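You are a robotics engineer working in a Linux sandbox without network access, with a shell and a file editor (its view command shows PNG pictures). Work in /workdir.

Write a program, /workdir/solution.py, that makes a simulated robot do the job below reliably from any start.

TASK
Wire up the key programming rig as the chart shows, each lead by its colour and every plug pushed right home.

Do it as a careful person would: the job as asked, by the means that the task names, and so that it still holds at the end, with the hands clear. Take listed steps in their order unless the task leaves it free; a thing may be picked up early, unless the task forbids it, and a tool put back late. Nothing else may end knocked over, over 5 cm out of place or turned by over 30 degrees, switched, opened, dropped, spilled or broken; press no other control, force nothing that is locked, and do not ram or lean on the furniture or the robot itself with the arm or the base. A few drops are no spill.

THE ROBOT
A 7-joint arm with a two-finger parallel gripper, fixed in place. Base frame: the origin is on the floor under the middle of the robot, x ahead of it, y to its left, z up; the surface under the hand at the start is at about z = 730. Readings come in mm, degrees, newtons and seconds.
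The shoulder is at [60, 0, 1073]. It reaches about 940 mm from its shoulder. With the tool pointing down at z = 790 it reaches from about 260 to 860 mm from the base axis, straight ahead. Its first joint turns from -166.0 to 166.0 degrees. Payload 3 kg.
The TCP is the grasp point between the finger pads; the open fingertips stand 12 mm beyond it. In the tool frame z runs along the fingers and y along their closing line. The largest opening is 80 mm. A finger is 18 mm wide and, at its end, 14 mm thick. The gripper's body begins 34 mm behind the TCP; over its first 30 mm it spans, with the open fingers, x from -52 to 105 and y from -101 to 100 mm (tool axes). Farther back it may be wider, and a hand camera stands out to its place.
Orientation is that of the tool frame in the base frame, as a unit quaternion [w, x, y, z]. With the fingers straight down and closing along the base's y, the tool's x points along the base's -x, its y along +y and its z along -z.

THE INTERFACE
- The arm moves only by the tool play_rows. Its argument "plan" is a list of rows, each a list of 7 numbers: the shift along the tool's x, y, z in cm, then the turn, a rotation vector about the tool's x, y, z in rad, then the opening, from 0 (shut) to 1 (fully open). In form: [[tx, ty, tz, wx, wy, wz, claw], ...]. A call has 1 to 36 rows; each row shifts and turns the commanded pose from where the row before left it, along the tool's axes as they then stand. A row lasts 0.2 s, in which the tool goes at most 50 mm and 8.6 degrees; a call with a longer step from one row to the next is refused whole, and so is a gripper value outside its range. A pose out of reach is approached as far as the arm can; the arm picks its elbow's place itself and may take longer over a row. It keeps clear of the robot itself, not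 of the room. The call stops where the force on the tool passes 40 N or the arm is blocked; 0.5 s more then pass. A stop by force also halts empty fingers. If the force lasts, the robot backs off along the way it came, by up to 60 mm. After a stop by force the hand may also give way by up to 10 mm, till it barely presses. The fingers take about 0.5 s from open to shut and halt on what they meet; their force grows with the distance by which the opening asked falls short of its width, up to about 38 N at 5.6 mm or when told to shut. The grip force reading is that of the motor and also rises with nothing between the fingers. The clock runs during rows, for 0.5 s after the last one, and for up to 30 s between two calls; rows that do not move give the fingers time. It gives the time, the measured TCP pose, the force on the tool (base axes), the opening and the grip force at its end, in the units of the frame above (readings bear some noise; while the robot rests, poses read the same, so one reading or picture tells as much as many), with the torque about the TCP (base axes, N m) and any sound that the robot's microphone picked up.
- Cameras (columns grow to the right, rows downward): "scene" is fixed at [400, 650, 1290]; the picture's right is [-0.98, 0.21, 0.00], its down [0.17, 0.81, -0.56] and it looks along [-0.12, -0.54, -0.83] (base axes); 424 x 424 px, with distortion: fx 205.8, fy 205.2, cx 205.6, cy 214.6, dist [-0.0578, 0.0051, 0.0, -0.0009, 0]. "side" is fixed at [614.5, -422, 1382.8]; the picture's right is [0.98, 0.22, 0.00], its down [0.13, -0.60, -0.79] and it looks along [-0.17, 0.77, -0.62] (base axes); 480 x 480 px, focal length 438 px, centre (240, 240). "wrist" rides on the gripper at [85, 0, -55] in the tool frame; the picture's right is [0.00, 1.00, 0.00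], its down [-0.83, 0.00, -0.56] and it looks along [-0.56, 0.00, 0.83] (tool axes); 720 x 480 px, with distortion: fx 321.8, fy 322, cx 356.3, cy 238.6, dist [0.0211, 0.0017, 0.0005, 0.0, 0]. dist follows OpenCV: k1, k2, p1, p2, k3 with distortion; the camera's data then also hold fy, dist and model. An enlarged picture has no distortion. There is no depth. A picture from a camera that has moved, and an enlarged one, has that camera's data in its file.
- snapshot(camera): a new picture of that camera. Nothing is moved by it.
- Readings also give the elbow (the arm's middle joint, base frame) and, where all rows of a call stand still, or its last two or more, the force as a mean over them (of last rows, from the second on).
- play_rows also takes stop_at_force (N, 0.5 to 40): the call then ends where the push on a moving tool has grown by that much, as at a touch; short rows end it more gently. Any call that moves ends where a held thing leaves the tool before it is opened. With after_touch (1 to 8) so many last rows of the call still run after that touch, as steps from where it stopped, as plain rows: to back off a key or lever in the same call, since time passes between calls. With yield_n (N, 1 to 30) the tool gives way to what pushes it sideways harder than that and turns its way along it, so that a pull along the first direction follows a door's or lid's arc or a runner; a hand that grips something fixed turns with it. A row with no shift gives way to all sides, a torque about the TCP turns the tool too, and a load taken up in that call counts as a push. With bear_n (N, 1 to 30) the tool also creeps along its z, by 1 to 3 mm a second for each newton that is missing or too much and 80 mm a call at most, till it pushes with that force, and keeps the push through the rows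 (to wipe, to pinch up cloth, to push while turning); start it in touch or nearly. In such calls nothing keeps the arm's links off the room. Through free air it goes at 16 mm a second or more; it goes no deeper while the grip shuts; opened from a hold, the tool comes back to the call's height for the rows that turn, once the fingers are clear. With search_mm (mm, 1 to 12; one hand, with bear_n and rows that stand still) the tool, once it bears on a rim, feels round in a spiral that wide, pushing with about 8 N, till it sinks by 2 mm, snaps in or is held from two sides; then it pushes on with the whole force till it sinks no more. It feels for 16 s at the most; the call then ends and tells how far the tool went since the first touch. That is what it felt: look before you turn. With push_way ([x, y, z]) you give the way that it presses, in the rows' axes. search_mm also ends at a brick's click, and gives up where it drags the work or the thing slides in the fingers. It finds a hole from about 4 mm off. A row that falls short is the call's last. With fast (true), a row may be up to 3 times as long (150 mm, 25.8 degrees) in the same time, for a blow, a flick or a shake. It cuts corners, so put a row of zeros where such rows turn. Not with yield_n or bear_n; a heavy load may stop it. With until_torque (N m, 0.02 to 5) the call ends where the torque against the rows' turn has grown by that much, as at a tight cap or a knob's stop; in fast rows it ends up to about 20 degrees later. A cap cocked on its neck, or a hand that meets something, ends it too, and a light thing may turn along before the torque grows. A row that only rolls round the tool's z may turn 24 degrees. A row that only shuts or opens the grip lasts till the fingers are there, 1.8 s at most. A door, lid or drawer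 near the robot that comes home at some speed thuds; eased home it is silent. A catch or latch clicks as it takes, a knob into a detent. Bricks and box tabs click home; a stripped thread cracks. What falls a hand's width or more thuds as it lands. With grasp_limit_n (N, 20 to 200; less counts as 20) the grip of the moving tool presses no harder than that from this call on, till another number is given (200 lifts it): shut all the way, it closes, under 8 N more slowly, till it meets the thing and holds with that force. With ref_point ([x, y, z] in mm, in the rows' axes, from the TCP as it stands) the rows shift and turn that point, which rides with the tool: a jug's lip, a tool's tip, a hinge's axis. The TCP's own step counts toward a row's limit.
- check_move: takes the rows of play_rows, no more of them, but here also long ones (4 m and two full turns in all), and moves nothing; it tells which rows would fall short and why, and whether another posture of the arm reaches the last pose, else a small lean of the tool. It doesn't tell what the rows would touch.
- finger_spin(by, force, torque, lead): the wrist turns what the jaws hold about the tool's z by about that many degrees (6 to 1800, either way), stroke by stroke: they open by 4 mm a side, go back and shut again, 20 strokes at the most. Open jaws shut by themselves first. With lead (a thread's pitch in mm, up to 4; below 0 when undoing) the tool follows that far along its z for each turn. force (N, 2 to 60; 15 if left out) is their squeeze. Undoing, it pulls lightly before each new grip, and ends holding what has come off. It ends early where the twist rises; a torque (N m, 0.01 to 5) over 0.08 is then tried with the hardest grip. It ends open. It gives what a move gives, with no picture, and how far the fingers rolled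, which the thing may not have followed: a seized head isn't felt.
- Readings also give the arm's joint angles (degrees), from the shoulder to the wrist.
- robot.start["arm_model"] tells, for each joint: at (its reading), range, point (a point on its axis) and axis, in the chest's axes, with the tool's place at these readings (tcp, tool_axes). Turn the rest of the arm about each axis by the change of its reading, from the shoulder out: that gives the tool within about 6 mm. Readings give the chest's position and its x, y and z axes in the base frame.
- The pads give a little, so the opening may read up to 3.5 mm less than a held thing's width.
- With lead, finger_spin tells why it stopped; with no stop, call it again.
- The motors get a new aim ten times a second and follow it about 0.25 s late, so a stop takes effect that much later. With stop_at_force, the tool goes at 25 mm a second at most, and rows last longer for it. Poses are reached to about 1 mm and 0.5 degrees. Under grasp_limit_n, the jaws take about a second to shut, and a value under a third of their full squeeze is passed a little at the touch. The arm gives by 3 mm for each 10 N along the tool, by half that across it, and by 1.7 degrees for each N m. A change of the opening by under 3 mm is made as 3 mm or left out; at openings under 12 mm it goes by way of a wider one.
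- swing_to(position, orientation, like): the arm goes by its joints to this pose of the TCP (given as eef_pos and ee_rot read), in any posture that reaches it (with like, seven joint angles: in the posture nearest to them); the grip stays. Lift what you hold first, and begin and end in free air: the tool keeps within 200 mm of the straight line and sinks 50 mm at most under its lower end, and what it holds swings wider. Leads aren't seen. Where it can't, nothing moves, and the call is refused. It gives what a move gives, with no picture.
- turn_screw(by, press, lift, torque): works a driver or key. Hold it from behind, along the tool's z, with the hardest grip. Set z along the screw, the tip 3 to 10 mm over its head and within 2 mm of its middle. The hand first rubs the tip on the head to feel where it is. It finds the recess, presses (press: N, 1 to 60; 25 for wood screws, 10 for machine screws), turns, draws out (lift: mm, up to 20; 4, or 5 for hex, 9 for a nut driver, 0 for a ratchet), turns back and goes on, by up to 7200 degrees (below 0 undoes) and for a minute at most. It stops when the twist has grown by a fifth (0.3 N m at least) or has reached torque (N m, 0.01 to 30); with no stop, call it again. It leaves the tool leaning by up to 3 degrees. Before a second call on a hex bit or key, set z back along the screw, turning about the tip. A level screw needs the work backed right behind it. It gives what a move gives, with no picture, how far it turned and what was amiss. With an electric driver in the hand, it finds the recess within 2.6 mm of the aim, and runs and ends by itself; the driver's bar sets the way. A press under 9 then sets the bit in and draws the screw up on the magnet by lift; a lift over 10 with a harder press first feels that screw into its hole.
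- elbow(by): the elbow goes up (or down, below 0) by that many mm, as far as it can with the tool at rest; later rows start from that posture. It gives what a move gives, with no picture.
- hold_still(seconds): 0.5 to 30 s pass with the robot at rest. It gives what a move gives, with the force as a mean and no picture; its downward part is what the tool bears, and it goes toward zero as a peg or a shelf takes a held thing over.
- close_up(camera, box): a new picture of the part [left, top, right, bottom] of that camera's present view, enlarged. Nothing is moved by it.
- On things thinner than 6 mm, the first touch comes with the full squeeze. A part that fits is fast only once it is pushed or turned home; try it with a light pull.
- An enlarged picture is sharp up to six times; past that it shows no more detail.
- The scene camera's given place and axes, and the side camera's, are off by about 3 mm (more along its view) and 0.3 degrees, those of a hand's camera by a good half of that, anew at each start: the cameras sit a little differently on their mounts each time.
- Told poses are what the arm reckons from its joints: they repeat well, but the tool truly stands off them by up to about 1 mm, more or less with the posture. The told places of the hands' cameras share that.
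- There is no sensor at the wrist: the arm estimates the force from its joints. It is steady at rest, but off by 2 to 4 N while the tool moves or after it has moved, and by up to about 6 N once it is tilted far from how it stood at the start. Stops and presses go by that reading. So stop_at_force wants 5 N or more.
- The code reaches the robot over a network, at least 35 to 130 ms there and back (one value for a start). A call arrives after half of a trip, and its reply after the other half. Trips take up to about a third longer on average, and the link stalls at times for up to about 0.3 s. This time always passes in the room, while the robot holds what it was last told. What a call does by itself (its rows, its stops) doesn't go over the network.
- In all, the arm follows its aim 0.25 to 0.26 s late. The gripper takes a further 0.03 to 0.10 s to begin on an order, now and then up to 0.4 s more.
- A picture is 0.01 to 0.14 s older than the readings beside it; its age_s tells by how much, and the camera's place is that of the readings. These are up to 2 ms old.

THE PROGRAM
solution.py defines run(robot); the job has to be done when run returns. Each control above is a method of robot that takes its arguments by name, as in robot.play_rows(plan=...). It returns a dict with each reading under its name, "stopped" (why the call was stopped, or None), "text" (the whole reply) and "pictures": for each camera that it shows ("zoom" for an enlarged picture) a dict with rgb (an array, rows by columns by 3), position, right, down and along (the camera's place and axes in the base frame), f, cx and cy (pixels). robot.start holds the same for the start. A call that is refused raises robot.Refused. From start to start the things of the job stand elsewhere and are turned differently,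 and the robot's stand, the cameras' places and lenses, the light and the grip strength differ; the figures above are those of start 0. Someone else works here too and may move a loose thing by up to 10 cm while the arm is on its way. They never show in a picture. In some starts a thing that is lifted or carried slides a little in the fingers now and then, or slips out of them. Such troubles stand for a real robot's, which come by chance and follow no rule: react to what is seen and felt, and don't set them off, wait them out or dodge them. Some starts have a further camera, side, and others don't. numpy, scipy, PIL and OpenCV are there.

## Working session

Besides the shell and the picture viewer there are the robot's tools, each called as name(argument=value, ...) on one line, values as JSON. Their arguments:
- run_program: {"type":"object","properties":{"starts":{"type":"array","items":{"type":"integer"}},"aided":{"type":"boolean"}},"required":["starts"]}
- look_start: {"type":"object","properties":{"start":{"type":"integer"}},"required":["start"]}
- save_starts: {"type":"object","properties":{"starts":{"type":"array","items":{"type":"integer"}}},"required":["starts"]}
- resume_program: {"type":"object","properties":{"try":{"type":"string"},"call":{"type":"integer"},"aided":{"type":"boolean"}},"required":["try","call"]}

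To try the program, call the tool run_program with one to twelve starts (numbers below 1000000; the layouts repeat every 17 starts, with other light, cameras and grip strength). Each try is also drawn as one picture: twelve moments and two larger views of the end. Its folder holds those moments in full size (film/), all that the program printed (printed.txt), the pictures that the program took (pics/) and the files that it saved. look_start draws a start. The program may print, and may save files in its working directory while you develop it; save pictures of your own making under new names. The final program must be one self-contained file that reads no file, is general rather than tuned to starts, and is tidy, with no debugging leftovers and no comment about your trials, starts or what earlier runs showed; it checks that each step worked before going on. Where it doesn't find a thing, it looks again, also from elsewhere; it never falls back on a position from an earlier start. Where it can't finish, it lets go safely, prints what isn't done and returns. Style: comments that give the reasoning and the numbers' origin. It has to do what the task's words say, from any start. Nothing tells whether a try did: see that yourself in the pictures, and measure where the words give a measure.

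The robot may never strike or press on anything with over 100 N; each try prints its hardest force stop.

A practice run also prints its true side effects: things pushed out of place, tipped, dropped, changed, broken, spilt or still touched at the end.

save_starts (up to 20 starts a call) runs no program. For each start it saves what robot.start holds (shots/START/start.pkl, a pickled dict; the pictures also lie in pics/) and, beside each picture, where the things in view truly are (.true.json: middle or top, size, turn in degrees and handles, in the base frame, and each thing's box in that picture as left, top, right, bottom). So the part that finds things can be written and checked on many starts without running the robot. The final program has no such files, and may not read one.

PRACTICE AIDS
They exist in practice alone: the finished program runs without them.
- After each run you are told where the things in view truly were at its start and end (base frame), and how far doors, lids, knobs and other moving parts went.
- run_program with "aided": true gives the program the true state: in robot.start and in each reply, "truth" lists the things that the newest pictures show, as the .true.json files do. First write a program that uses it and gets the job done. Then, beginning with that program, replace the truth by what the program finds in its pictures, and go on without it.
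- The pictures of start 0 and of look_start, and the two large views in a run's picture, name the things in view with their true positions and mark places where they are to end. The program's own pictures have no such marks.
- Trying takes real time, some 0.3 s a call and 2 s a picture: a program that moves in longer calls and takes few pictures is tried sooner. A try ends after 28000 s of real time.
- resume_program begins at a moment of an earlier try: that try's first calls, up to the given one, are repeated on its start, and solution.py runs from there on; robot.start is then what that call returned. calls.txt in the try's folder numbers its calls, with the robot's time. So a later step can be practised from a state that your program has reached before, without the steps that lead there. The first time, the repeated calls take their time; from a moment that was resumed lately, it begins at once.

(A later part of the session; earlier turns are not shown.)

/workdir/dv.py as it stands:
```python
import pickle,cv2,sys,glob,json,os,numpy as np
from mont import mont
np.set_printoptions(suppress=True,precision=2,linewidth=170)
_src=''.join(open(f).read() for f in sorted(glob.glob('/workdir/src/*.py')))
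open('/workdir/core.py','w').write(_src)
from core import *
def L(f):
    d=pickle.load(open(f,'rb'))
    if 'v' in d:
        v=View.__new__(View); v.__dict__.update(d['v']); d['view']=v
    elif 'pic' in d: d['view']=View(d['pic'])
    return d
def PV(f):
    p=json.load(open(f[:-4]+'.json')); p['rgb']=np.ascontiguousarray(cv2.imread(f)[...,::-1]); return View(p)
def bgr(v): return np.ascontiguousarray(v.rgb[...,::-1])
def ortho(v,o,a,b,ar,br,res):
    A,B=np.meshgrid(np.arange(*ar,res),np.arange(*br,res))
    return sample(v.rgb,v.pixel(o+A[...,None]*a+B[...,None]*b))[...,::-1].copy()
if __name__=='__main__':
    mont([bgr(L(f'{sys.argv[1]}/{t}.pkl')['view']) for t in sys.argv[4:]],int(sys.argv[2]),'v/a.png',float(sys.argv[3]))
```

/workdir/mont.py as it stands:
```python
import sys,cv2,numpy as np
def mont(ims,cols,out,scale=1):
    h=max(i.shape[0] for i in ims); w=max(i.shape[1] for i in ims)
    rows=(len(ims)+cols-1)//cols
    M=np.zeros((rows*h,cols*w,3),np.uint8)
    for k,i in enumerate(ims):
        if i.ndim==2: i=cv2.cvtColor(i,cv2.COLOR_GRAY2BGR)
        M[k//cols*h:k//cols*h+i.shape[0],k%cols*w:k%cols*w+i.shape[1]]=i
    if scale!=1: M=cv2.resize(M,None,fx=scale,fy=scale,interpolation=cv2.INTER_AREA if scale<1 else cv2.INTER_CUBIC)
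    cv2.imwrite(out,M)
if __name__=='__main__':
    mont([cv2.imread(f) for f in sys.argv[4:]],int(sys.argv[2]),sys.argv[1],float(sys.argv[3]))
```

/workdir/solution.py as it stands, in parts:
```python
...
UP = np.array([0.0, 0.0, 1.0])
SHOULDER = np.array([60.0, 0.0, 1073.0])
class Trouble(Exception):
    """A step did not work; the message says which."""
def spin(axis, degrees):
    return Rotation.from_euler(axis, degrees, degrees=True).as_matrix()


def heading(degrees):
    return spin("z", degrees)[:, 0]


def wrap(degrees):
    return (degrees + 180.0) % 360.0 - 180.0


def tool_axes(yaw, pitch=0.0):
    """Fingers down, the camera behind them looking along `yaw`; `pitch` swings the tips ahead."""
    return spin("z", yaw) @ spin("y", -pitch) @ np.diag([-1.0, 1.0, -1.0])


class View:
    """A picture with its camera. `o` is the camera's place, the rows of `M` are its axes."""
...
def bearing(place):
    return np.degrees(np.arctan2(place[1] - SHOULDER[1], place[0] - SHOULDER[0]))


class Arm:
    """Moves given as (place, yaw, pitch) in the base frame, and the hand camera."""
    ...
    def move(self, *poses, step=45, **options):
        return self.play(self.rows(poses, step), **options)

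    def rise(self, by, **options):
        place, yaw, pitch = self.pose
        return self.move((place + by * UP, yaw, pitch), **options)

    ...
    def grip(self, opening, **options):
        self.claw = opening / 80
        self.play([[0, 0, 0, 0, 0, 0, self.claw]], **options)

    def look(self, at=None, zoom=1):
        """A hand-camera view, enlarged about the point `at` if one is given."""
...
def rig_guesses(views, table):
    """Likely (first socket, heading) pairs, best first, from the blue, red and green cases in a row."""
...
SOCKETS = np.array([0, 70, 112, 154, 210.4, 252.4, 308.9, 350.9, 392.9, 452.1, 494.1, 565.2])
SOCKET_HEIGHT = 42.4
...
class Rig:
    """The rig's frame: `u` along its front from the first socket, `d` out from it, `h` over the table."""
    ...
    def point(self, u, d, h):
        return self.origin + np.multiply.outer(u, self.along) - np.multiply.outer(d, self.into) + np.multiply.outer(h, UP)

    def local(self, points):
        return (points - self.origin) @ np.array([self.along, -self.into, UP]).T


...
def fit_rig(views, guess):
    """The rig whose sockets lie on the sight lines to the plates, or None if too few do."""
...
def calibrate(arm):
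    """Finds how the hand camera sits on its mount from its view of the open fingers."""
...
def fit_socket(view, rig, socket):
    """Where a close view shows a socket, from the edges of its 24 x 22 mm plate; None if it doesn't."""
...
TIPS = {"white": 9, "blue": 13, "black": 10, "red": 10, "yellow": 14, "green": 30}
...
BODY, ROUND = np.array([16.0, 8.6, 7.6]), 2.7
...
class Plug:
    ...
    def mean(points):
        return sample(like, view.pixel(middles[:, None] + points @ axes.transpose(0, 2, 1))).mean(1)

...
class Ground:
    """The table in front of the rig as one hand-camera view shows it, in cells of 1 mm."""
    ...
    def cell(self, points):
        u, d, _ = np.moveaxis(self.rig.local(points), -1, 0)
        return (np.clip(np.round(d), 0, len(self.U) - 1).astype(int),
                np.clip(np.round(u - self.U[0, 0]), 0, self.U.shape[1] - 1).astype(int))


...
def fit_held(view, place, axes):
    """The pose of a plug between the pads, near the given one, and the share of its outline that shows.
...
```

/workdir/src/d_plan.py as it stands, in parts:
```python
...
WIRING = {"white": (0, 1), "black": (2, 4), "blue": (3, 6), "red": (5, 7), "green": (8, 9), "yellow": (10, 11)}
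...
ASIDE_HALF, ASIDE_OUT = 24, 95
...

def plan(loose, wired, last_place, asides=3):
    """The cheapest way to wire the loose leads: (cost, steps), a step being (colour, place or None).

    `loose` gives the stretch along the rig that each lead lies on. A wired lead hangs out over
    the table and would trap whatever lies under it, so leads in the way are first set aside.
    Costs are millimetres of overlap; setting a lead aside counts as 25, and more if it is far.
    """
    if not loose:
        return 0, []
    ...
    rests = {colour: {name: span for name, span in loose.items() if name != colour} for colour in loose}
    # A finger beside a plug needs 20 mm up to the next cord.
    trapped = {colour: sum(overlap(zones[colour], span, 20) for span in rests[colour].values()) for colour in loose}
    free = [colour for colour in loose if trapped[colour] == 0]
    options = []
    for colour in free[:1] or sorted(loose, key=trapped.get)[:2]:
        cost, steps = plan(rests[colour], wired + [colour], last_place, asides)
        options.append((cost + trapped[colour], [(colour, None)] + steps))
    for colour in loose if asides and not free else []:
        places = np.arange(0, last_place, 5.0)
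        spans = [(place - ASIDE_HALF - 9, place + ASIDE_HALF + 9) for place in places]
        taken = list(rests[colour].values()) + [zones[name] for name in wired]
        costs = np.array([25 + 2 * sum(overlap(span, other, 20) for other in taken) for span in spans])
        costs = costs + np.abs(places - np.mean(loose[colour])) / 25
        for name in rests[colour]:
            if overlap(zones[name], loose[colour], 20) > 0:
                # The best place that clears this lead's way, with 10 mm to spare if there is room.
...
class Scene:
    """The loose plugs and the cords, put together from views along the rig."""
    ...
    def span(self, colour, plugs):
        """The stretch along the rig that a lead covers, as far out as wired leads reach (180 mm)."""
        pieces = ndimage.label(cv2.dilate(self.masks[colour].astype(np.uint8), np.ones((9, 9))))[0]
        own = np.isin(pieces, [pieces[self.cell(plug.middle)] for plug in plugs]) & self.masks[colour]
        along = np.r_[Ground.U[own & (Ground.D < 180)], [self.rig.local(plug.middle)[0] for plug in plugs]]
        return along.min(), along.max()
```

```bash
cd /workdir && cat > src/e_job.py <<'E'


# What stands in the hand's way, as (u from, u to, d to, h to) in the rig's frame: its cases and their bolts.
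FIXTURES = [(-35, 595, 0, 83)] + [(u - 12, u + 12, 24, 9) for u in (0, 112, 231, 351, 473, 565)]
# The fingertips pass 15 mm over the cases, and over any cord, with the TCP at this height.
TRAVEL = 110
# A lead is 350 mm from plug to plug: its far plug stays put within this distance, and hangs free from this height.
SLACK, HANG = 270, 375


class Held:
    """A plug between the pads: its middle in the tool frame, and the tool's pitch that holds it level."""

    def __init__(self, colour, offset, pitch):
        self.colour, self.offset, self.pitch = colour, offset, pitch

    def pose(self, middle, yaw):
        return middle - tool_axes(yaw, self.pitch) @ self.offset, yaw, self.pitch


class Job:
    def __init__(self, robot):
        self.robot, self.arm = robot, Arm(robot)
        self.rig = None
        self.seated = set()
        self.held = None

    # Looking

    def travel(self, pose):
        """Goes to a pose with an empty hand, by a way that is high enough for cases and cords."""
        floor = self.rig.origin[2] + TRAVEL
        ends = [(np.r_[place[:2], max(place[2], floor)], yaw, pitch) for place, yaw, pitch in (self.arm.pose, pose)]
        return self.arm.move(*ends[self.arm.aim[2] >= floor:1 + (pose[0][2] < floor)], pose)

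    def find_rig(self):
        arm = self.arm
        table = 730
        views = [View(pic) for pic in self.robot.start["pictures"].values()]
        _, origin, yaw = rig_guesses(views, table)[0]
        self.rig = Rig(origin, yaw)
        views = []
        for u in (100, 282, 465):
            self.travel((self.rig.point(u, 120, 170), yaw, 5))
            if not views:
                calibrate(arm)
            views.append(arm.look())
        self.rig = fit_rig(views, self.rig)
        log("rig", self.rig.origin, self.rig.yaw, arm.mount_error)  # DEV

    def overview(self, u):
        """The table from the rig to its edge, from straight over `u`."""
        self.arm.claw = 0.5
        self.travel((self.rig.point(u, 120, 250), self.rig.yaw, -20))
        ground = Ground(self.arm.look(), self.rig)
        dump("over", ground.view, self.arm, rig=vars(self.rig))  # DEV
        return ground

    def survey(self):
        places = sorted((60, 300, 540), reverse=bool(self.rig.local(self.arm.aim)[0] > 300))
        return Scene([self.overview(u) for u in places])

    def loose_plugs(self, plugs):
        """Leaves out the seated plugs, which show as if they lay further in on the table."""
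        result = []
        for plug in plugs:
            u, d, _ = self.rig.local(plug.middle)
            if not (d < 25 and any(abs(u - SOCKETS[k]) < 45 for k in self.seated & set(WIRING[plug.colour]))):
                result.append(plug)
        return result

    # Picking

    def headroom(self, place, yaw, pitch, opening):
        """The least gap between the hand and the rig with its seated plugs."""
        body = [[x, y, -34] for x in (-32, -16, 0, 16, 32) for y in range(-102, 103, 12)]
        camera = [[x, y, -34] for x in (60, 75, 89) for y in (-20, 0, 20)]
        tips = [[x, s * (opening / 2 + y), 12] for x in (-9, 9) for y in (0, 7, 14) for s in (-1, 1)]
        u, d, h = self.rig.local(place + np.array(body + camera + tips) @ tool_axes(yaw, pitch).T).T
        boxes = FIXTURES + [(SOCKETS[k] - 9, SOCKETS[k] + 9, 46, 50) for k in self.seated]
        return min(np.max([left - u, u - right, d - out, h - top], 0).min() for left, right, out, top in boxes)

    def best_grasp(self, plug, ground, pitch):
        """The grasp that keeps the fingers off other things: (cost, pose, opening).

        The pads turn a plug that lies askew between them, so the hand need not be quite in line.
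        """
        busy = np.max(list(ground.maps.values()), 0)
        solid = cv2.blur(busy, (9, 9)) > 0.8
        options = []
        for twist in (0, -10, 10, -20, 20, -30, 30):
            for slide in (0, -3, 3, -6):
                for play in (10, 6):
                    yaw, lean, angle = plug.yaw + twist, np.radians(pitch), np.radians(abs(twist))
                    opening = 2 * BODY[1] / np.cos(angle) + 18 * np.tan(angle) + play
                    pads = plug.middle + (slide - 1.5) * heading(plug.yaw)
                    feet = np.array([[x, s * (opening / 2 + y), 0] for x in range(-9, 10, 2) for y in range(0, 16, 2) for s in (-1, 1)])
                    under = ground.cell(pads + feet @ spin("z", yaw).T)
                    cords = busy[under].mean()
                    # The fingertips stop 3.5 mm over the table, or 5.5 mm where a cord (4 mm) lies under them.
                    height = (5.5 if cords > 0.03 else 3.5) + 12 * np.cos(lean) + 9 * np.sin(lean)
                    pose = pads - 8 * np.sin(lean) * heading(yaw) + (height - BODY[2]) * UP, yaw, pitch
                    cost = abs(twist) / 10 + abs(slide) / 3 + (play < 10) + 20 * cords + 300 * solid[under].mean()
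                    cost += 5 * max(0, 4 - self.headroom(*pose, opening)) + max(0, abs(wrap(yaw - bearing(pads))) - 145)
                    options.append((cost, pose, opening))
        return min(options, key=lambda option: option[0])

    def pick(self, plug, pitch):
        """Takes a plug from the table by its sides, after a close look at how it lies now."""
        arm = self.arm
        arm.claw = 0.4
        yaw = bearing(plug.middle) + np.clip(wrap(plug.yaw - bearing(plug.middle)), -145, 145)
        self.travel((plug.middle + (TRAVEL - BODY[2]) * UP, yaw, min(pitch, 10)))
        ground = Ground(arm.look(plug.middle, 2), self.rig)
        dump("near", ground.view, arm, rig=vars(self.rig))  # DEV
        near = plug.near(ground.plugs(plug.colour), 25)
        if not near:
            raise Trouble(f"the {plug.colour} plug is no longer where it was")
        plug = near[0]
        cost, (place, yaw, pitch), opening = self.best_grasp(plug, ground, pitch)
        log("pick", plug.colour, self.rig.local(plug.middle), wrap(plug.yaw - self.rig.yaw), plug.score, "cost", cost, "twist", yaw - plug.yaw, "open", opening, "pitch", pitch)  # DEV
        if cost > 25:
            raise Trouble(f"there is no room for the fingers at the {plug.colour} plug")
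        arm.claw = round(opening / 80, 2)
        clear = self.headroom(place + 45 * UP, yaw, pitch, opening) > 8
        if not (arm.move(*[(place + h * UP, yaw, pitch) for h in (90, 45)[:1 + clear]], step=30)
                and arm.move((place, yaw, pitch), step=5, stop_at_force=10)):
            rep(arm, "blocked")  # DEV
            raise Trouble(f"something is in the way at the {plug.colour} plug")
        rep(arm, "down")  # DEV
        arm.grip(0)
        rep(arm, "grip")  # DEV
        offset = (plug.middle - arm.place) @ arm.axes * [1, 0, 1]
        self.held = Held(plug.colour, offset, pitch)
        dump("h0", arm.look(arm.place + arm.axes @ offset, 4), arm, held=vars(self.held), rig=vars(self.rig))  # DEV
        self.check_hold()

    def check_hold(self):
        # The pads give by 1 mm: a plug reads 16 mm, or 14 mm when it lies on its side.
        if not 12.5 < self.arm.state["opening"] < 17.8:
            raise Trouble(f"the {self.held.colour} plug is not between the fingers")

    # Carrying

    def haul(self, *poses, step=30):
        reached = self.arm.move(*poses, step=step)
        self.check_hold()
        if not reached:
            rep(self.arm, "haul")  # DEV
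            raise Trouble(f"the way with the {self.held.colour} plug is blocked")

    def carry(self, goal, other=None, landing=None):
        """Brings the held plug's middle to `goal`, pointing at the rig.

        If the lead's other plug, at `other`, is too far from there it would be dragged through
        the other leads. Then the whole lead is lifted and that plug let down at `landing`.
        """
        rig, held = self.rig, self.held
        place, yaw, pitch = self.arm.pose
        u, d, h = rig.local(place)
        goal_u, goal_d, _ = rig.local(goal)
        if other is None or np.linalg.norm((other - goal)[:2]) < SLACK:
            self.haul((place + 25 * UP, yaw, pitch), (rig.point(u, max(d, 70), 95), yaw, pitch),
                      held.pose(rig.point(goal_u, goal_d, 85), rig.yaw))
        else:
            over = rig.local(other)
            self.haul((place + 25 * UP, yaw, pitch), (rig.point((u + over[0]) / 2, max(d, 90), 200), yaw, pitch),
                      (rig.point(over[0], over[1] + 20, HANG), rig.yaw, 10))
            self.haul((rig.point(landing, 60, HANG), rig.yaw, 10), step=35)
            self.robot.hold_still(seconds=1.5)
            self.haul((rig.point(landing, 60, 320), rig.yaw, 10), (rig.point((landing + goal_u) / 2, 150, 200), rig.yaw, 10),
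                      held.pose(rig.point(goal_u, goal_d, 85), rig.yaw), step=15)
        self.haul(held.pose(goal, rig.yaw), step=15)

    def let_go(self):
        """Opens just enough to pass a neighbouring plug, and lifts the hand off."""
        self.arm.grip(27)
        self.held = None
        self.arm.rise(max(20, TRAVEL - self.rig.local(self.arm.aim)[2]), step=20)

    def put_down(self):
        """Lays the held plug on the table under it."""
        place, yaw, _ = self.arm.pose
        u, d, h = self.rig.local(place + self.arm.aim_axes @ self.held.offset)
        self.arm.move(self.held.pose(self.rig.point(u, d, min(h, 20)), yaw), step=15)
        self.arm.move(self.held.pose(self.rig.point(u, d, BODY[2] + 1.5), yaw), step=4, stop_at_force=8)
        self.let_go()

    # Plugging in

    def measure_hold(self):
        """Looks how the plug sits in the fingers, since it may have slid."""
        arm, held = self.arm, self.held
        middle = arm.place + arm.axes @ held.offset
        view = arm.look(middle, 4)
        dump("hand", view, arm, held=vars(held), rig=vars(self.rig))  # DEV
        middle, axes, share = fit_held(view, middle, arm.axes @ tool_axes(0, held.pitch).T)
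        tip = (axes[:, 0] @ arm.axes)
        offset, pitch = (middle - arm.place) @ arm.axes, np.degrees(np.arctan2(tip[2], -tip[0]))
        log("held", held.offset, held.pitch, "->", offset, pitch, "share", share)  # DEV
        if share < 0.45:
            raise Trouble(f"the {held.colour} plug does not sit properly in the fingers")
        held.offset, held.pitch = offset, pitch

    def push(self, hole, aside):
        """One try at the socket, aimed `aside` (along, up) from its middle. True if the plug snapped home."""
        arm, rig, held = self.arm, self.rig, self.held
        length = TIPS[held.colour]
        aim = hole + aside[0] * rig.along + aside[1] * UP

        def pose(depth):
            return held.pose(aim + (depth - length - BODY[0]) * rig.into, rig.yaw)

        def depth():
            return (arm.place - pose(0)[0]) @ rig.into

        self.haul(pose(-14), step=12)
        # The joints' friction leaves the hand up to 1.5 mm off its aim; take that out on the way in.
        error = np.zeros(3)
        for gap in (-8, -3):
            self.haul((pose(gap)[0] - error, rig.yaw, held.pitch), step=3)
            miss = arm.place - pose(gap)[0]
            error += 0.7 * (miss - (miss @ rig.into) * rig.into)
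            log("  gap", gap, rig.local(miss + rig.origin))  # DEV
        aim = aim - error
        rest = arm.force
        # The arm gives 1 mm for each 2.7 N. Each push aims as far beyond the plug as its force needs.
        ahead, snapped = 6.0, False
        for _ in range(12):
            moved = arm.move(pose(ahead), step=2)
            self.check_hold()
            snapped = snapped or "snap" in arm.heard
            force = (rest - arm.force) @ rig.into
            log("  push", ahead, "depth", depth(), "F", force, "side", rig.local(arm.force - rest + rig.origin)[[0, 2]], "at", rig.local(arm.place - pose(0)[0] - error + rig.origin)[[0, 2]], arm.heard, arm.state["stopped"])  # DEV
            if not moved or force > (24 if snapped else 32) or (force > 12 and depth() < 1.5):
                break
            ahead = max(ahead + 1.5, min(depth() + 12, length + 11)) if force > 12 or depth() > 1.5 else ahead + 2
        reached = depth()
        arm.move(pose(reached + 0.5 if snapped else -14), step=4)
        return snapped

    def plug_in(self, socket):
        arm, rig = self.arm, self.rig
        self.measure_hold()
        hole = rig.point(SOCKETS[socket], 0, SOCKET_HEIGHT)
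        view = arm.look(hole, 5)
        dump("socket", view, arm, socket=socket, rig=vars(rig))  # DEV
        seen = fit_socket(view, rig, socket)
        log("socket", socket, None if seen is None else rig.local(seen) - rig.local(hole))  # DEV
        hole = hole if seen is None else seen
        for aside in ((0, 0), (0, 1.5), (0, -1.5), (1.5, 0), (-1.5, 0)):
            if self.push(hole, aside):
                self.seated.add(socket)
                dump("in", arm.look(arm.place + arm.axes @ self.held.offset, 4), arm, held=vars(self.held), hole=hole, rig=vars(rig))  # DEV
                self.let_go()
                dump("seated", arm.look(hole, 3), arm, socket=socket, rig=vars(rig))  # DEV
                return
        raise Trouble(f"the {self.held.colour} plug does not go into socket {socket + 1}")

    def pitch_for(self, place):
        """The least pitch, from 10 degrees, with which the arm reaches `place` pointing at the rig.

        The wrist is 207 mm up the tool and 88 mm nearer the shoulder, and reaches 700 mm.
        """
        for pitch in range(10, 25):
            wrist = place - 207 * tool_axes(self.rig.yaw, pitch)[:, 2] - 88 * heading(bearing(place))
            if np.linalg.norm(wrist - SHOULDER) < 690:
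                break
        return pitch

    def bring(self, plug, other, socket=None, place=None, landing=None):
        rig = self.rig
        goal = rig.point(place, ASIDE_OUT, 40) if socket is None else rig.point(SOCKETS[socket], 72, SOCKET_HEIGHT)
        self.pick(plug, self.pitch_for(goal if socket is None else rig.point(SOCKETS[socket], 15, 52)))
        self.carry(goal, other, landing)
        if socket is None:
            self.put_down()
        else:
            self.plug_in(socket)

    def move_lead(self, colour, plugs, place):
        """Wires a lead, or sets it aside at `place`."""
        rig = self.rig
        plugs = sorted(plugs, key=lambda plug: rig.local(plug.middle)[0])
        goals = SOCKETS[list(WIRING[colour])] if place is None else np.array([place - ASIDE_HALF, place + ASIDE_HALF])
        # The plug on the side that the lead moves to goes first, so that the cord does not cross itself.
        first = int(np.mean(goals) > np.mean([rig.local(plug.middle)[0] for plug in plugs]))
        second = 1 - first
        sockets = WIRING[colour] if place is None else (None, None)
        far = np.linalg.norm((plugs[second].middle - rig.point(goals[first], 72, 0))[:2]) >= SLACK
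        self.bring(plugs[first], plugs[second].middle, sockets[first], goals[first], goals[second])
        ground = self.overview(goals[second] if far else rig.local(plugs[second].middle)[0])
        rest = [plug for plug in self.loose_plugs(ground.plugs(colour))
                if place is None or np.linalg.norm(plug.middle - rig.point(goals[first], ASIDE_OUT, 7)) > 15]
        if not rest:
            raise Trouble(f"the second {colour} plug is not in sight")
        self.bring(rest[0], None, sockets[second], goals[second])

    def work(self):
        self.find_rig()
        for _ in range(10):
            todo = [colour for colour, pair in WIRING.items() if not set(pair) <= self.seated]
            if not todo:
                break
            scene = self.survey()
            plugs = {colour: self.loose_plugs(scene.plugs[colour])[:2] for colour in todo}
            loose = {colour: scene.span(colour, plugs[colour]) for colour in todo}
            cost, steps = plan(loose, [colour for colour in WIRING if colour not in todo], 680)
            log("plan", loose, cost, steps)  # DEV
            colour, place = steps[0]
            self.move_lead(colour, plugs[colour], place)
        self.survey()  # DEV


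def run(robot):
    Job(robot).work()
E
cat > dev.py <<'E'


import pickle as _pk, time as _tm
_log=open('log.txt','a'); _n=[0]; _t0=_tm.time()
def _f(x):
    if isinstance(x,(float,np.floating)): return round(float(x),2)
    if isinstance(x,np.ndarray): return np.round(x,1)
    if isinstance(x,dict): return {k:_f(v) for k,v in x.items()}
    if isinstance(x,(list,tuple)): return [_f(v) for v in x]
    return x
def log(*a):
    print(*[_f(x) for x in a],file=_log,flush=True)
np.set_printoptions(suppress=True,linewidth=200)
def dump(tag,view,arm,**k):
    _n[0]+=1; log(f'   [{_n[0]:03d}_{tag}] t',arm.state['time'],'real',round(_tm.time()-_t0))
    _pk.dump(dict(v=dict(view.__dict__),pos=arm.place,R=arm.axes,mount=arm.mount_error,state={a:b for a,b in arm.state.items() if a!='pictures'},**k),open(f'{_n[0]:03d}_{tag}.pkl','wb'))
def extra(s):
    return [l for l in s['text'].split('\n') if l.split(':')[0] not in ('time','eef_pos','ee_rot','force','torque','opening','grip_force','joint angles','elbow','chest position','chest axes','mean force') and not l.startswith('joints allow')]
def rep(arm,tag=''):
    s=arm.state
    log('  ',tag,'e',np.round(arm.place-arm.aim,1),'F',s['force'],'o',s['opening'],s['grip_force'],'j',[round(j) for j in s['joint angles']],extra(s))
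E
cat > mk.sh <<'E'
#!/bin/bash
# dev build; with "final", the DEV lines are left out
cd /workdir
if [ "$1" = final ]; then cat src/*.py | grep -v '# DEV' > solution.py; else cat src/*.py dev.py $1 > solution.py; fi
python3 -m py_compile solution.py
E
chmod +x mk.sh; sed -i 's/for colour in loose if asides and not free else \[\]:/for colour in loose if asides and not free else []:/; s/asides=3/asides=2/' src/d_plan.py; ./mk.sh
```

```text
(no output)
```

run_program(starts=[10], aided=true)

```text
start 10: the program crashed; ended at 0 s after 0 calls; force stops 0; side effects: none; picture: runs/012_start10/film.png
truly, at the start (base frame, mm): green lead middle [210.0, 378.0, 734.0]; green plug middle [233.0, 480.0, 737.0], turned -28.0 degrees; green plug middle [280.0, 456.0, 737.0], turned -25.0 degrees; black lead middle [241.0, 298.0, 734.0]; black plug middle [299.0, 378.0, 737.0], turned -49.0 degrees; black plug middle [326.0, 330.0, 737.0], turned -50.0 degrees; white lead middle [334.0, 203.0, 734.0]; white plug middle [383.0, 284.0, 737.0], turned -48.0 degrees; white plug middle [418.0, 246.0, 737.0], turned -47.0 degrees; yellow lead middle [430.0, 174.0, 734.0]; yellow plug middle [487.0, 253.0, 737.0], turned -51.0 degrees; yellow plug middle [520.0, 213.0, 737.0], turned -51.0 degrees; blue lead middle [475.0, 9.0, 734.0]; blue plug middle [479.0, 105.0, 737.0], turned -17.0 degrees; blue plug middle [529.0, 90.0, 737.0], turned -17.0 degrees; red lead middle [569.0, 19.0, 734.0]
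truly, at the end (base frame, mm): green lead middle [210.0, 378.0, 734.0]; green plug middle [233.0, 480.0, 737.0], turned -28.0 degrees; green plug middle [280.0, 456.0, 737.0], turned -25.0 degrees; black lead middle [241.0, 298.0, 734.0]; black plug middle [299.0, 378.0, 737.0], turned -49.0 degrees; black plug middle [326.0, 330.0, 737.0], turned -50.0 degrees; white lead middle [334.0, 203.0, 734.0]; white plug middle [383.0, 284.0, 737.0], turned -48.0 degrees; white plug middle [418.0, 246.0, 737.0], turned -47.0 degrees; yellow lead middle [430.0, 174.0, 734.0]; yellow plug middle [487.0, 253.0, 737.0], turned -51.0 degrees; yellow plug middle [520.0, 213.0, 737.0], turned -51.0 degrees; blue lead middle [475.0, 9.0, 734.0]; blue plug middle [479.0, 105.0, 737.0], turned -17.0 degrees; blue plug middle [529.0, 90.0, 737.0], turned -17.0 degrees; red lead middle [569.0, 19.0, 734.0]
Traceback (most recent call last):
  File "solution.py", line 931, in run
    Job(robot).work()
    ~~~~~~~~~~~~~~~^^
  File "solution.py", line 915, in work
    self.find_rig()
    ~~~~~~~~~~~~~^^
  File "solution.py", line 659, in find_rig
    self.travel((self.rig.point(u, 120, 170), yaw, 5))
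    ~~~~~~~~~~~^^^^^^^^^^^^^^^^^^^^^^^^^^^^^^^^^^^^^^^
  File "solution.py", line 649, in travel
    return self.arm.move(*ends[self.arm.aim[2] >= floor:1 + (pose[0][2] < floor)], pose)
                          ~~~~^^^^^^^^^^^^^^^^^^^^^^^^^^^^^^^^^^^^^^^^^^^^^^^^^^^
TypeError: slice indices must be integers or None or have an __index__ method
```

```bash
cd /workdir && python3 - <<'E'
s=open('src/e_job.py').read()
a=s.index("        ends = [(np.r_[place[:2], max"); b=s.index("    def find_rig")
s=s[:a]+'''        raised = [(np.r_[place[:2], floor], yaw, pitch) for place, yaw, pitch in (self.arm.pose, pose) if place[2] < floor - 1]
        return self.arm.move(*raised, pose)

'''+s[b:]
open('src/e_job.py','w').write(s)
E
./mk.sh; wc -l src/*.py; python3 -m pyflakes solution.py 2>&1 | head
```

```text
  253 src/a_base.py
  125 src/b_rig.py
  165 src/c_plug.py
   72 src/d_plan.py
  316 src/e_job.py
  931 total
python3.13: No module named pyflakes
```

run_program(starts=[10], aided=true)

```text
start 10: the program crashed; ended at 371 s after 299 calls; force stops 0; side effects: rig blue lead b is still touched; picture: runs/013_start10/film.png
truly, at the start (base frame, mm): green lead middle [210.0, 378.0, 734.0]; green plug middle [233.0, 480.0, 737.0], turned -28.0 degrees; green plug middle [280.0, 456.0, 737.0], turned -25.0 degrees; black lead middle [241.0, 298.0, 734.0]; black plug middle [299.0, 378.0, 737.0], turned -49.0 degrees; black plug middle [326.0, 330.0, 737.0], turned -50.0 degrees; white lead middle [334.0, 203.0, 734.0]; white plug middle [383.0, 284.0, 737.0], turned -48.0 degrees; white plug middle [418.0, 246.0, 737.0], turned -47.0 degrees; yellow lead middle [430.0, 174.0, 734.0]; yellow plug middle [487.0, 253.0, 737.0], turned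 -51.0 degrees; yellow plug middle [520.0, 213.0, 737.0], turned -51.0 degrees; blue lead middle [475.0, 9.0, 734.0]; blue plug middle [479.0, 105.0, 737.0], turned -17.0 degrees; blue plug middle [529.0, 90.0, 737.0], turned -17.0 degrees; red lead middle [569.0, 19.0, 734.0]
truly, at the end (base frame, mm): green lead middle [541.0, 159.0, 752.0]; green plug middle [589.0, 249.0, 772.0], turned -45.0 degrees; green plug middle [631.0, 207.0, 772.0], turned -45.0 degrees; black lead middle [355.0, 343.0, 762.0]; black plug middle [383.0, 440.0, 773.0], turned -45.0 degrees; black plug middle [453.0, 371.0, 772.0], turned -45.0 degrees; white lead middle [267.0, 434.0, 752.0]; white plug middle [304.0, 520.0, 772.0], turned -45.0 degrees; white plug middle [353.0, 470.0, 772.0], turned -45.0 degrees; yellow lead middle [615.0, 82.0, 757.0]; yellow plug middle [655.0, 172.0, 772.0], turned -45.0 degrees; yellow plug middle [705.0, 122.0, 772.0], turned -45.0 degrees; blue lead middle [426.0, 160.0, 734.0]; blue plug middle [474.0, 242.0, 737.0], turned -42.0 degrees; blue plug middle [499.0, 219.0, 737.0], turned -37.0 degrees; red lead middle [629.0, -43.0, 734.0]
Traceback (most recent call last):
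  File "solution.py", line 931, in run
    Job(robot).work()
    ~~~~~~~~~~~~~~~^^
  File "solution.py", line 926, in work
    self.move_lead(colour, plugs[colour], place)
    ~~~~~~~~~~~~~~^^^^^^^^^^^^^^^^^^^^^^^^^^^^^^
  File "solution.py", line 906, in move_lead
    self.bring(plugs[first], plugs[second].middle, sockets[first], goals[first], goals[second])
    ~~~~~~~~~~^^^^^^^^^^^^^^^^^^^^^^^^^^^^^^^^^^^^^^^^^^^^^^^^^^^^^^^^^^^^^^^^^^^^^^^^^^^^^^^^^
  File "solution.py", line 889, in bring
    self.pick(plug, self.pitch_for(goal if socket is None else rig.point(SOCKETS[socket], 15, 52)))
    ~~~~~~~~~^^^^^^^^^^^^^^^^^^^^^^^^^^^^^^^^^^^^^^^^^^^^^^^^^^^^^^^^^^^^^^^^^^^^^^^^^^^^^^^^^^^^^^
  File "solution.py", line 744, in pick
    raise Trouble(f"something is in the way at the {plug.colour} plug")
<run_path>.Trouble: something is in the way at the blue plug
```

```bash
cd /workdir && grep -v '^   \[' runs/013_start10/log.txt | cut -c1-170 | head -150; tail -5 runs/013_start10/log.txt
```

```text
rig [315.  530.7 730. ] 45.04 [ 0.5 -0.8 -1.2]
plan {'white': [211.0, 284.0], 'black': [89.0, 159.0], 'blue': [404.0, 477.0], 'red': [512.0, 611.0], 'green': [-31.0, 65.0], 'yellow': [302.0, 379.0]} 60.76 [['red', 630
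pick red [596.7 106.    7.6] -19.04 1.0 cost 0.0 twist 0.0 open 27.2 pitch 10
   down e [0.  0.3 0.2] F [3.0, -0.4, -1.0] o 26.9 0.1 j [11, 40, -6, 118, 28, 15, -46] []
   grip e [-0.1  0.2  0.1] F [3.0, -0.4, -1.0] o 16.2 31.2 j [11, 40, -6, 118, 28, 15, -46] []
pick red [561.6  87.2   7.6] 17.96 1.0 cost 0.0 twist 0.0 open 27.2 pitch 10
   down e [ 0.1 -0.2  0.1] F [0.6, 0.2, 0.2] o 27.2 0.0 j [6, 39, 1, 117, 23, 20, -77] []
   grip e [ 0.1 -0.3  0.1] F [0.6, 0.3, 0.3] o 16.2 31.0 j [6, 39, 1, 117, 23, 20, -77] []
plan {'white': [212.0, 284.0], 'black': [89.0, 159.0], 'blue': [404.0, 476.0], 'red': [597.0, 666.0], 'green': [-31.0, 65.0], 'yellow': [302.0, 379.0]} 32.0 [['yellow', N
pick yellow [368.1  80.8   7.6] -7.04 1.0 cost 0.0 twist 0.0 open 27.2 pitch 10
   down e [-0.4  0.5  0.3] F [1.9, 0.8, 1.1] o 27.2 0.0 j [25, 31, 3, 138, 21, 1, -32] []
   grip e [-0.5  0.4  0.3] F [1.9, 0.8, 1.3] o 16.2 30.9 j [25, 31, 3, 138, 21, 1, -32] []
held [-1.3 -0.  10. ] 10 -> [-1.1  0.4  9.2] 9.68 share 0.9
socket 11 [-0.5  0.3  0.5]
  gap -8 [-0.1  0.   0.1]
  gap -3 [-0.1 -0.4 -0. ]
  push 6.0 depth 5.21 F 1.2 side [0.8 1.4] at [-0.1 -0.2]  None
  push 17.21 depth 13.48 F 10.89 side [-3.4  1.6] at [-0.3 -0.1]  None
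  push 25 depth 15.95 F 24.67 side [-8.2  6.1] at [-0.1 -0. ] heard: snap None
pick yellow [447.2 112.5   7.6] 57.96 0.99 cost 0.0 twist 0.0 open 27.2 pitch 10
   down e [ 0.   0.2 -0.1] F [2.8, -1.9, 1.5] o 27.2 0.0 j [13, 32, 2, 131, 28, 20, -115] []
   grip e [ 0.   0.2 -0.1] F [1.8, -0.9, 0.0] o 16.2 31.6 j [14, 32, 2, 131, 28, 20, -114] []
held [-1.1  0.   9.4] 10 -> [-2.4  0.2  9.3] 10.13 share 0.85
socket 10 [-0.3  0.4  0.6]
  gap -8 [-0.5  0.   0. ]
  gap -3 [-0.6  0.2 -0.2]
  push 6.0 depth 5.39 F 3.11 side [-2.3  1. ] at [-0.2 -0.5]  None
  push 17.39 depth 11.33 F 16.97 side [-6.4  5.4] at [ 0.1 -0.2]  None
  push 23.33 depth 15.93 F 21.0 side [-4.6  5.5] at [-0.1 -0.3] heard: snap None
  push 25 depth 15.93 F 25.88 side [-5.3  6.7] at [-0.1 -0.3]  None
plan {'white': [212.0, 284.0], 'black': [89.0, 159.0], 'blue': [404.0, 478.0], 'red': [597.0, 667.0], 'green': [-32.0, 64.0]} 30.14 [['blue', 340.0], ['green', None], ['w
pick blue [417.  188.3   7.6] 29.96 1.0 cost 0.12 twist 0.0 open 27.2 pitch 10
   down e [-0.2 -0.1  0.1] F [1.9, 0.1, 0.0] o 27.2 0.0 j [30, 26, -9, 143, 69, 13, -121] []
   grip e [-0.3 -0.2  0.1] F [1.8, 0.0, 0.0] o 16.2 30.6 j [30, 26, -9, 143, 69, 13, -121] []
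pick blue [448.1 148.    7.6] -50.04 1.0 cost 0.02 twist 0.0 open 27.2 pitch 10
   down e [-0.4 -0.1  0.4] F [1.4, -0.1, 0.1] o 27.2 0.0 j [40, 33, -16, 138, 57, 3, -24] []
   grip e [-0.4 -0.1  0.5] F [1.4, 0.1, 0.1] o 16.2 31.2 j [40, 33, -16, 138, 57, 4, -24] []
plan {'white': [212.0, 284.0], 'black': [89.0, 159.0], 'blue': [309.0, 374.0], 'red': [597.0, 666.0], 'green': [-32.0, 64.0]} 2.1 [['green', None], ['white', None], ['bla
pick green [32.1 88.5  7.6] 17.96 1.0 cost 0.0 twist 0.0 open 27.2 pitch 10
   down e [-0.7 -0.3  0.3] F [1.5, -0.2, -0.5] o 27.2 0.1 j [70, 31, -1, 140, 21, -1, -16] []
   grip e [-0.7 -0.4  0.3] F [1.4, -0.2, -0.4] o 16.2 31.2 j [70, 31, -1, 140, 21, -1, -16] []
held [-1.9 -0.  10. ] 10 -> [-4.6  0.4 10.1] 7.3 share 0.85
socket 9 [-0.6  0.4  0.5]
  gap -8 [ 0.1  0.6 -0.3]
  gap -3 [0.2 0.3 0.8]
  push 6.0 depth 5.71 F 0.78 side [-0.5 -0.6] at [-0.2 -0.2]  None
  push 17.71 depth 16.32 F 3.89 side [-0.4  0.3] at [-0.1 -0.2]  None
  push 28.32 depth 25.02 F 11.24 side [-0.6  0.5] at [ 0.1 -0.2]  None
  push 37.02 depth 31.81 F 13.29 side [-2.6  2.5] at [-0.  -0.3] heard: snap None
  push 41 depth 31.81 F 24.11 side [-5.7  5.1] at [-0.  -0.3]  None
pick green [392.9 139.4   7.6] 48.96 1.0 cost 0.0 twist 0.0 open 27.2 pitch 10
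   down e [-0.1  0.1  0.4] F [0.8, 1.0, -0.3] o 27.2 0.0 j [52, 32, -27, 136, 68, 25, -130] []
   grip e [-0.3 -0.1  0. ] F [0.7, 0.0, -1.0] o 16.2 30.5 j [52, 32, -27, 136, 68, 25, -130] []
held [-1.3 -0.   9.7] 10 -> [-2.6  0.3  9.3] 10.15 share 0.88
socket 8 [-0.2  0.4  0.6]
  gap -8 [-0.2  0.6  0. ]
  gap -3 [-0.5  0.5  0. ]
  push 6.0 depth 4.88 F 0.71 side [ 0.4 -0.5] at [0.7 0.1]  None
  push 16.88 depth 16.34 F 2.69 side [ 1.1 -2. ] at [0.3 0. ]  None
  push 28.34 depth 24.4 F 12.02 side [-0.7  0.4] at [0.4 0. ]  None
  push 36.4 depth 31.68 F 15.41 side [-1.6  1. ] at [0.1 0.1] heard: snap None
  push 41 depth 31.75 F 28.85 side [-4.   4.1] at [-0.  0.]  None
plan {'white': [211.0, 284.0], 'black': [89.0, 159.0], 'blue': [308.0, 363.0], 'red': [598.0, 666.0]} 1.0 [['white', None], ['black', None], ['blue', None], ['red', None]
pick white [223.  125.2   7.6] -6.04 1.0 cost 0.0 twist 0.0 open 27.2 pitch 10
   down e [-0.8  0.1  0.4] F [2.1, -1.2, 1.8] o 27.2 0.0 j [92, 36, -36, 141, 93, 16, -68] []
   grip e [-0.8  0.1  0.5] F [2.2, -1.1, 1.7] o 16.2 30.4 j [92, 36, -36, 141, 93, 16, -68] []
held [-1.7 -0.  10.2] 10 -> [-1.4  0.1  9.5] 9.46 share 0.94
socket 0 [-0.4  0.2  0.6]
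  gap -8 [ 0.4  0.4 -0.3]
  gap -3 [ 0.1  0.2 -0.1]
  push 6.0 depth 3.53 F 5.51 side [-0.9  1.2] at [ 0.  -0.2]  None
  push 15.53 depth 10.32 F 11.17 side [0.6 3.6] at [-0.1 -0.1] heard: snap None
  push 20 depth 10.39 F 25.6 side [2.  8.4] at [-0.  -0.1]  None
pick white [ 75.5 148.3   7.6] -72.04 1.0 cost 0.0 twist 0.0 open 27.2 pitch 10
   down e [ 0.2 -0.2  0.1] F [3.3, 0.3, -1.1] o 27.2 0.1 j [87, 27, -21, 148, -5, 8, 100] []
   grip e [ 0.3 -0.2  0.1] F [3.3, 0.3, -1.1] o 16.2 30.9 j [87, 27, -21, 148, -5, 8, 100] []
held [-0.8  0.   9.7] 10 -> [1.5 0.3 9. ] 9.72 share 0.9
socket 1 [-0.3  0.3  0.6]
  gap -8 [ 0.1  0.7 -0.2]
  gap -3 [ 0.3  0.9 -0.3]
  push 6.0 depth 3.84 F 3.82 side [-1.4  1.1] at [-0.2 -0.1]  None
  push 15.84 depth 10.77 F 13.15 side [1.5 6.5] at [-0.3 -0.4] heard: snap None
  push 20 depth 10.77 F 25.6 side [1.5 8. ] at [-0.3 -0.4]  None
plan {'black': [95.0, 159.0], 'blue': [308.0, 363.0], 'red': [597.0, 666.0]} 0 [['black', None], ['blue', None], ['red', None]]
pick black [149.  131.4   7.6] -7.04 1.0 cost 0.0 twist 0.0 open 27.2 pitch 10
   down e [-0.  -0.7  0.2] F [1.5, 1.1, 0.4] o 27.2 0.1 j [59, 27, -10, 152, -16, -9, 29] []
   grip e [-0.  -0.7  0.3] F [1.5, 1.0, 0.4] o 16.2 31.2 j [59, 27, -10, 152, -16, -9, 29] []
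held [-1.6  0.  10. ] 10 -> [-0.7  0.4  9.5] 9.73 share 0.83
socket 4 [-0.2  0.3  0.6]
  gap -8 [-0.2  0.5 -0.2]
  gap -3 [-0.2  0.6  0.5]
  push 6.0 depth 4.77 F 1.56 side [-0.4 -0.4] at [-0.1 -0.4]  None
  push 16.77 depth 12.33 F 12.16 side [0.6 0.9] at [-0.3 -0.5] heard: snap None
  push 21 depth 12.4 F 24.04 side [-0.2  4.9] at [-0.4 -0.5]  None
pick black [108.7 104.    7.6] 55.96 1.0 cost 1.0 twist 0.0 open 27.2 pitch 10
   down e [-0.7 -0.6  0.1] F [1.0, 2.3, -0.7] o 27.2 0.0 j [38, 29, 16, 145, 8, 0, -57] []
   grip e [-0.7 -0.6  0.2] F [1.4, 1.8, -0.5] o 16.2 31.1 j [38, 29, 16, 145, 8, 0, -57] []
held [ 1.3 -0.   9.4] 10 -> [-1.   0.3  8.8] 3.42 share 0.64
socket 2 [-0.5  0.2  0.8]
  gap -8 [-0.   0.9 -0.2]
  gap -3 [-0.   0.6  0.2]
  push 6.0 depth 3.5 F 6.57 side [-1.6  1.6] at [-0.3 -0.1]  None
  push 15.5 depth 3.71 F 33.02 side [-1.7 10.9] at [-0.2  0.3]  None
  gap -8 [ 0.4  0.8 -0.3]
  gap -3 [-0.2  0.2  0.3]
  push 6.0 depth 4.7 F 0.64 side [0.6 4.7] at [0.1 0.3]  None
  push 16.7 depth 8.52 F 21.99 side [-0.2  7.9] at [-0.1  0.3]  None
  push 20.52 depth 11.49 F 24.47 side [-0.2  9. ] at [0.1 0.2] heard: snap None
plan {'blue': [308.0, 363.0], 'red': [597.0, 666.0]} 0 [['blue', None], ['red', None]]
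pick blue [317.3  94.    7.6] -1.04 1.0 cost 10.39 twist -30.0 open 40.25 pitch 10
   blocked e [0. 0. 0.] F [3.5, 1.0, -1.2] o 40.0 0.1 j [45, 28, -8, 144, 30, -1, -6] ["stopped in row 10: the force on the tool changed by as much as was asked; the comm
   [083_over] t 361.7 real 520
plan {'blue': [308.0, 363.0], 'red': [597.0, 666.0]} 0 [['blue', None], ['red', None]]
   [084_near] t 366.0 real 524
pick blue [317.3  94.    7.6] -1.04 1.0 cost 10.39 twist -30.0 open 40.25 pitch 10
   blocked e [0. 0. 0.] F [3.5, 1.0, -1.2] o 40.0 0.1 j [45, 28, -8, 144, 30, -1, -6] ["stopped in row 10: the force on the tool changed by as much as was asked; the commanded pose now lies on the row's line, as far along as the tool got"]
```

```bash
cd /workdir && cat > ov.py <<'E'
# montage of dumps matching patterns: ov.py RUN cols scale pattern...
from dv import *
fs=sorted(f for p in sys.argv[4:] for f in glob.glob(f'runs/{sys.argv[1]}/*{p}*.pkl'))
ims=[]
for f in fs:
    im=bgr(L(f)['view']); cv2.putText(im,f.split('/')[-2][4:]+' '+os.path.basename(f)[:-4],(5,470),0,.9,(255,0,255),2); ims.append(im)
mont(ims,int(sys.argv[2]),'v/a.png',float(sys.argv[3]))
E
python3 ov.py 013_start10 5 .55 over
```

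```text
(no output)
```

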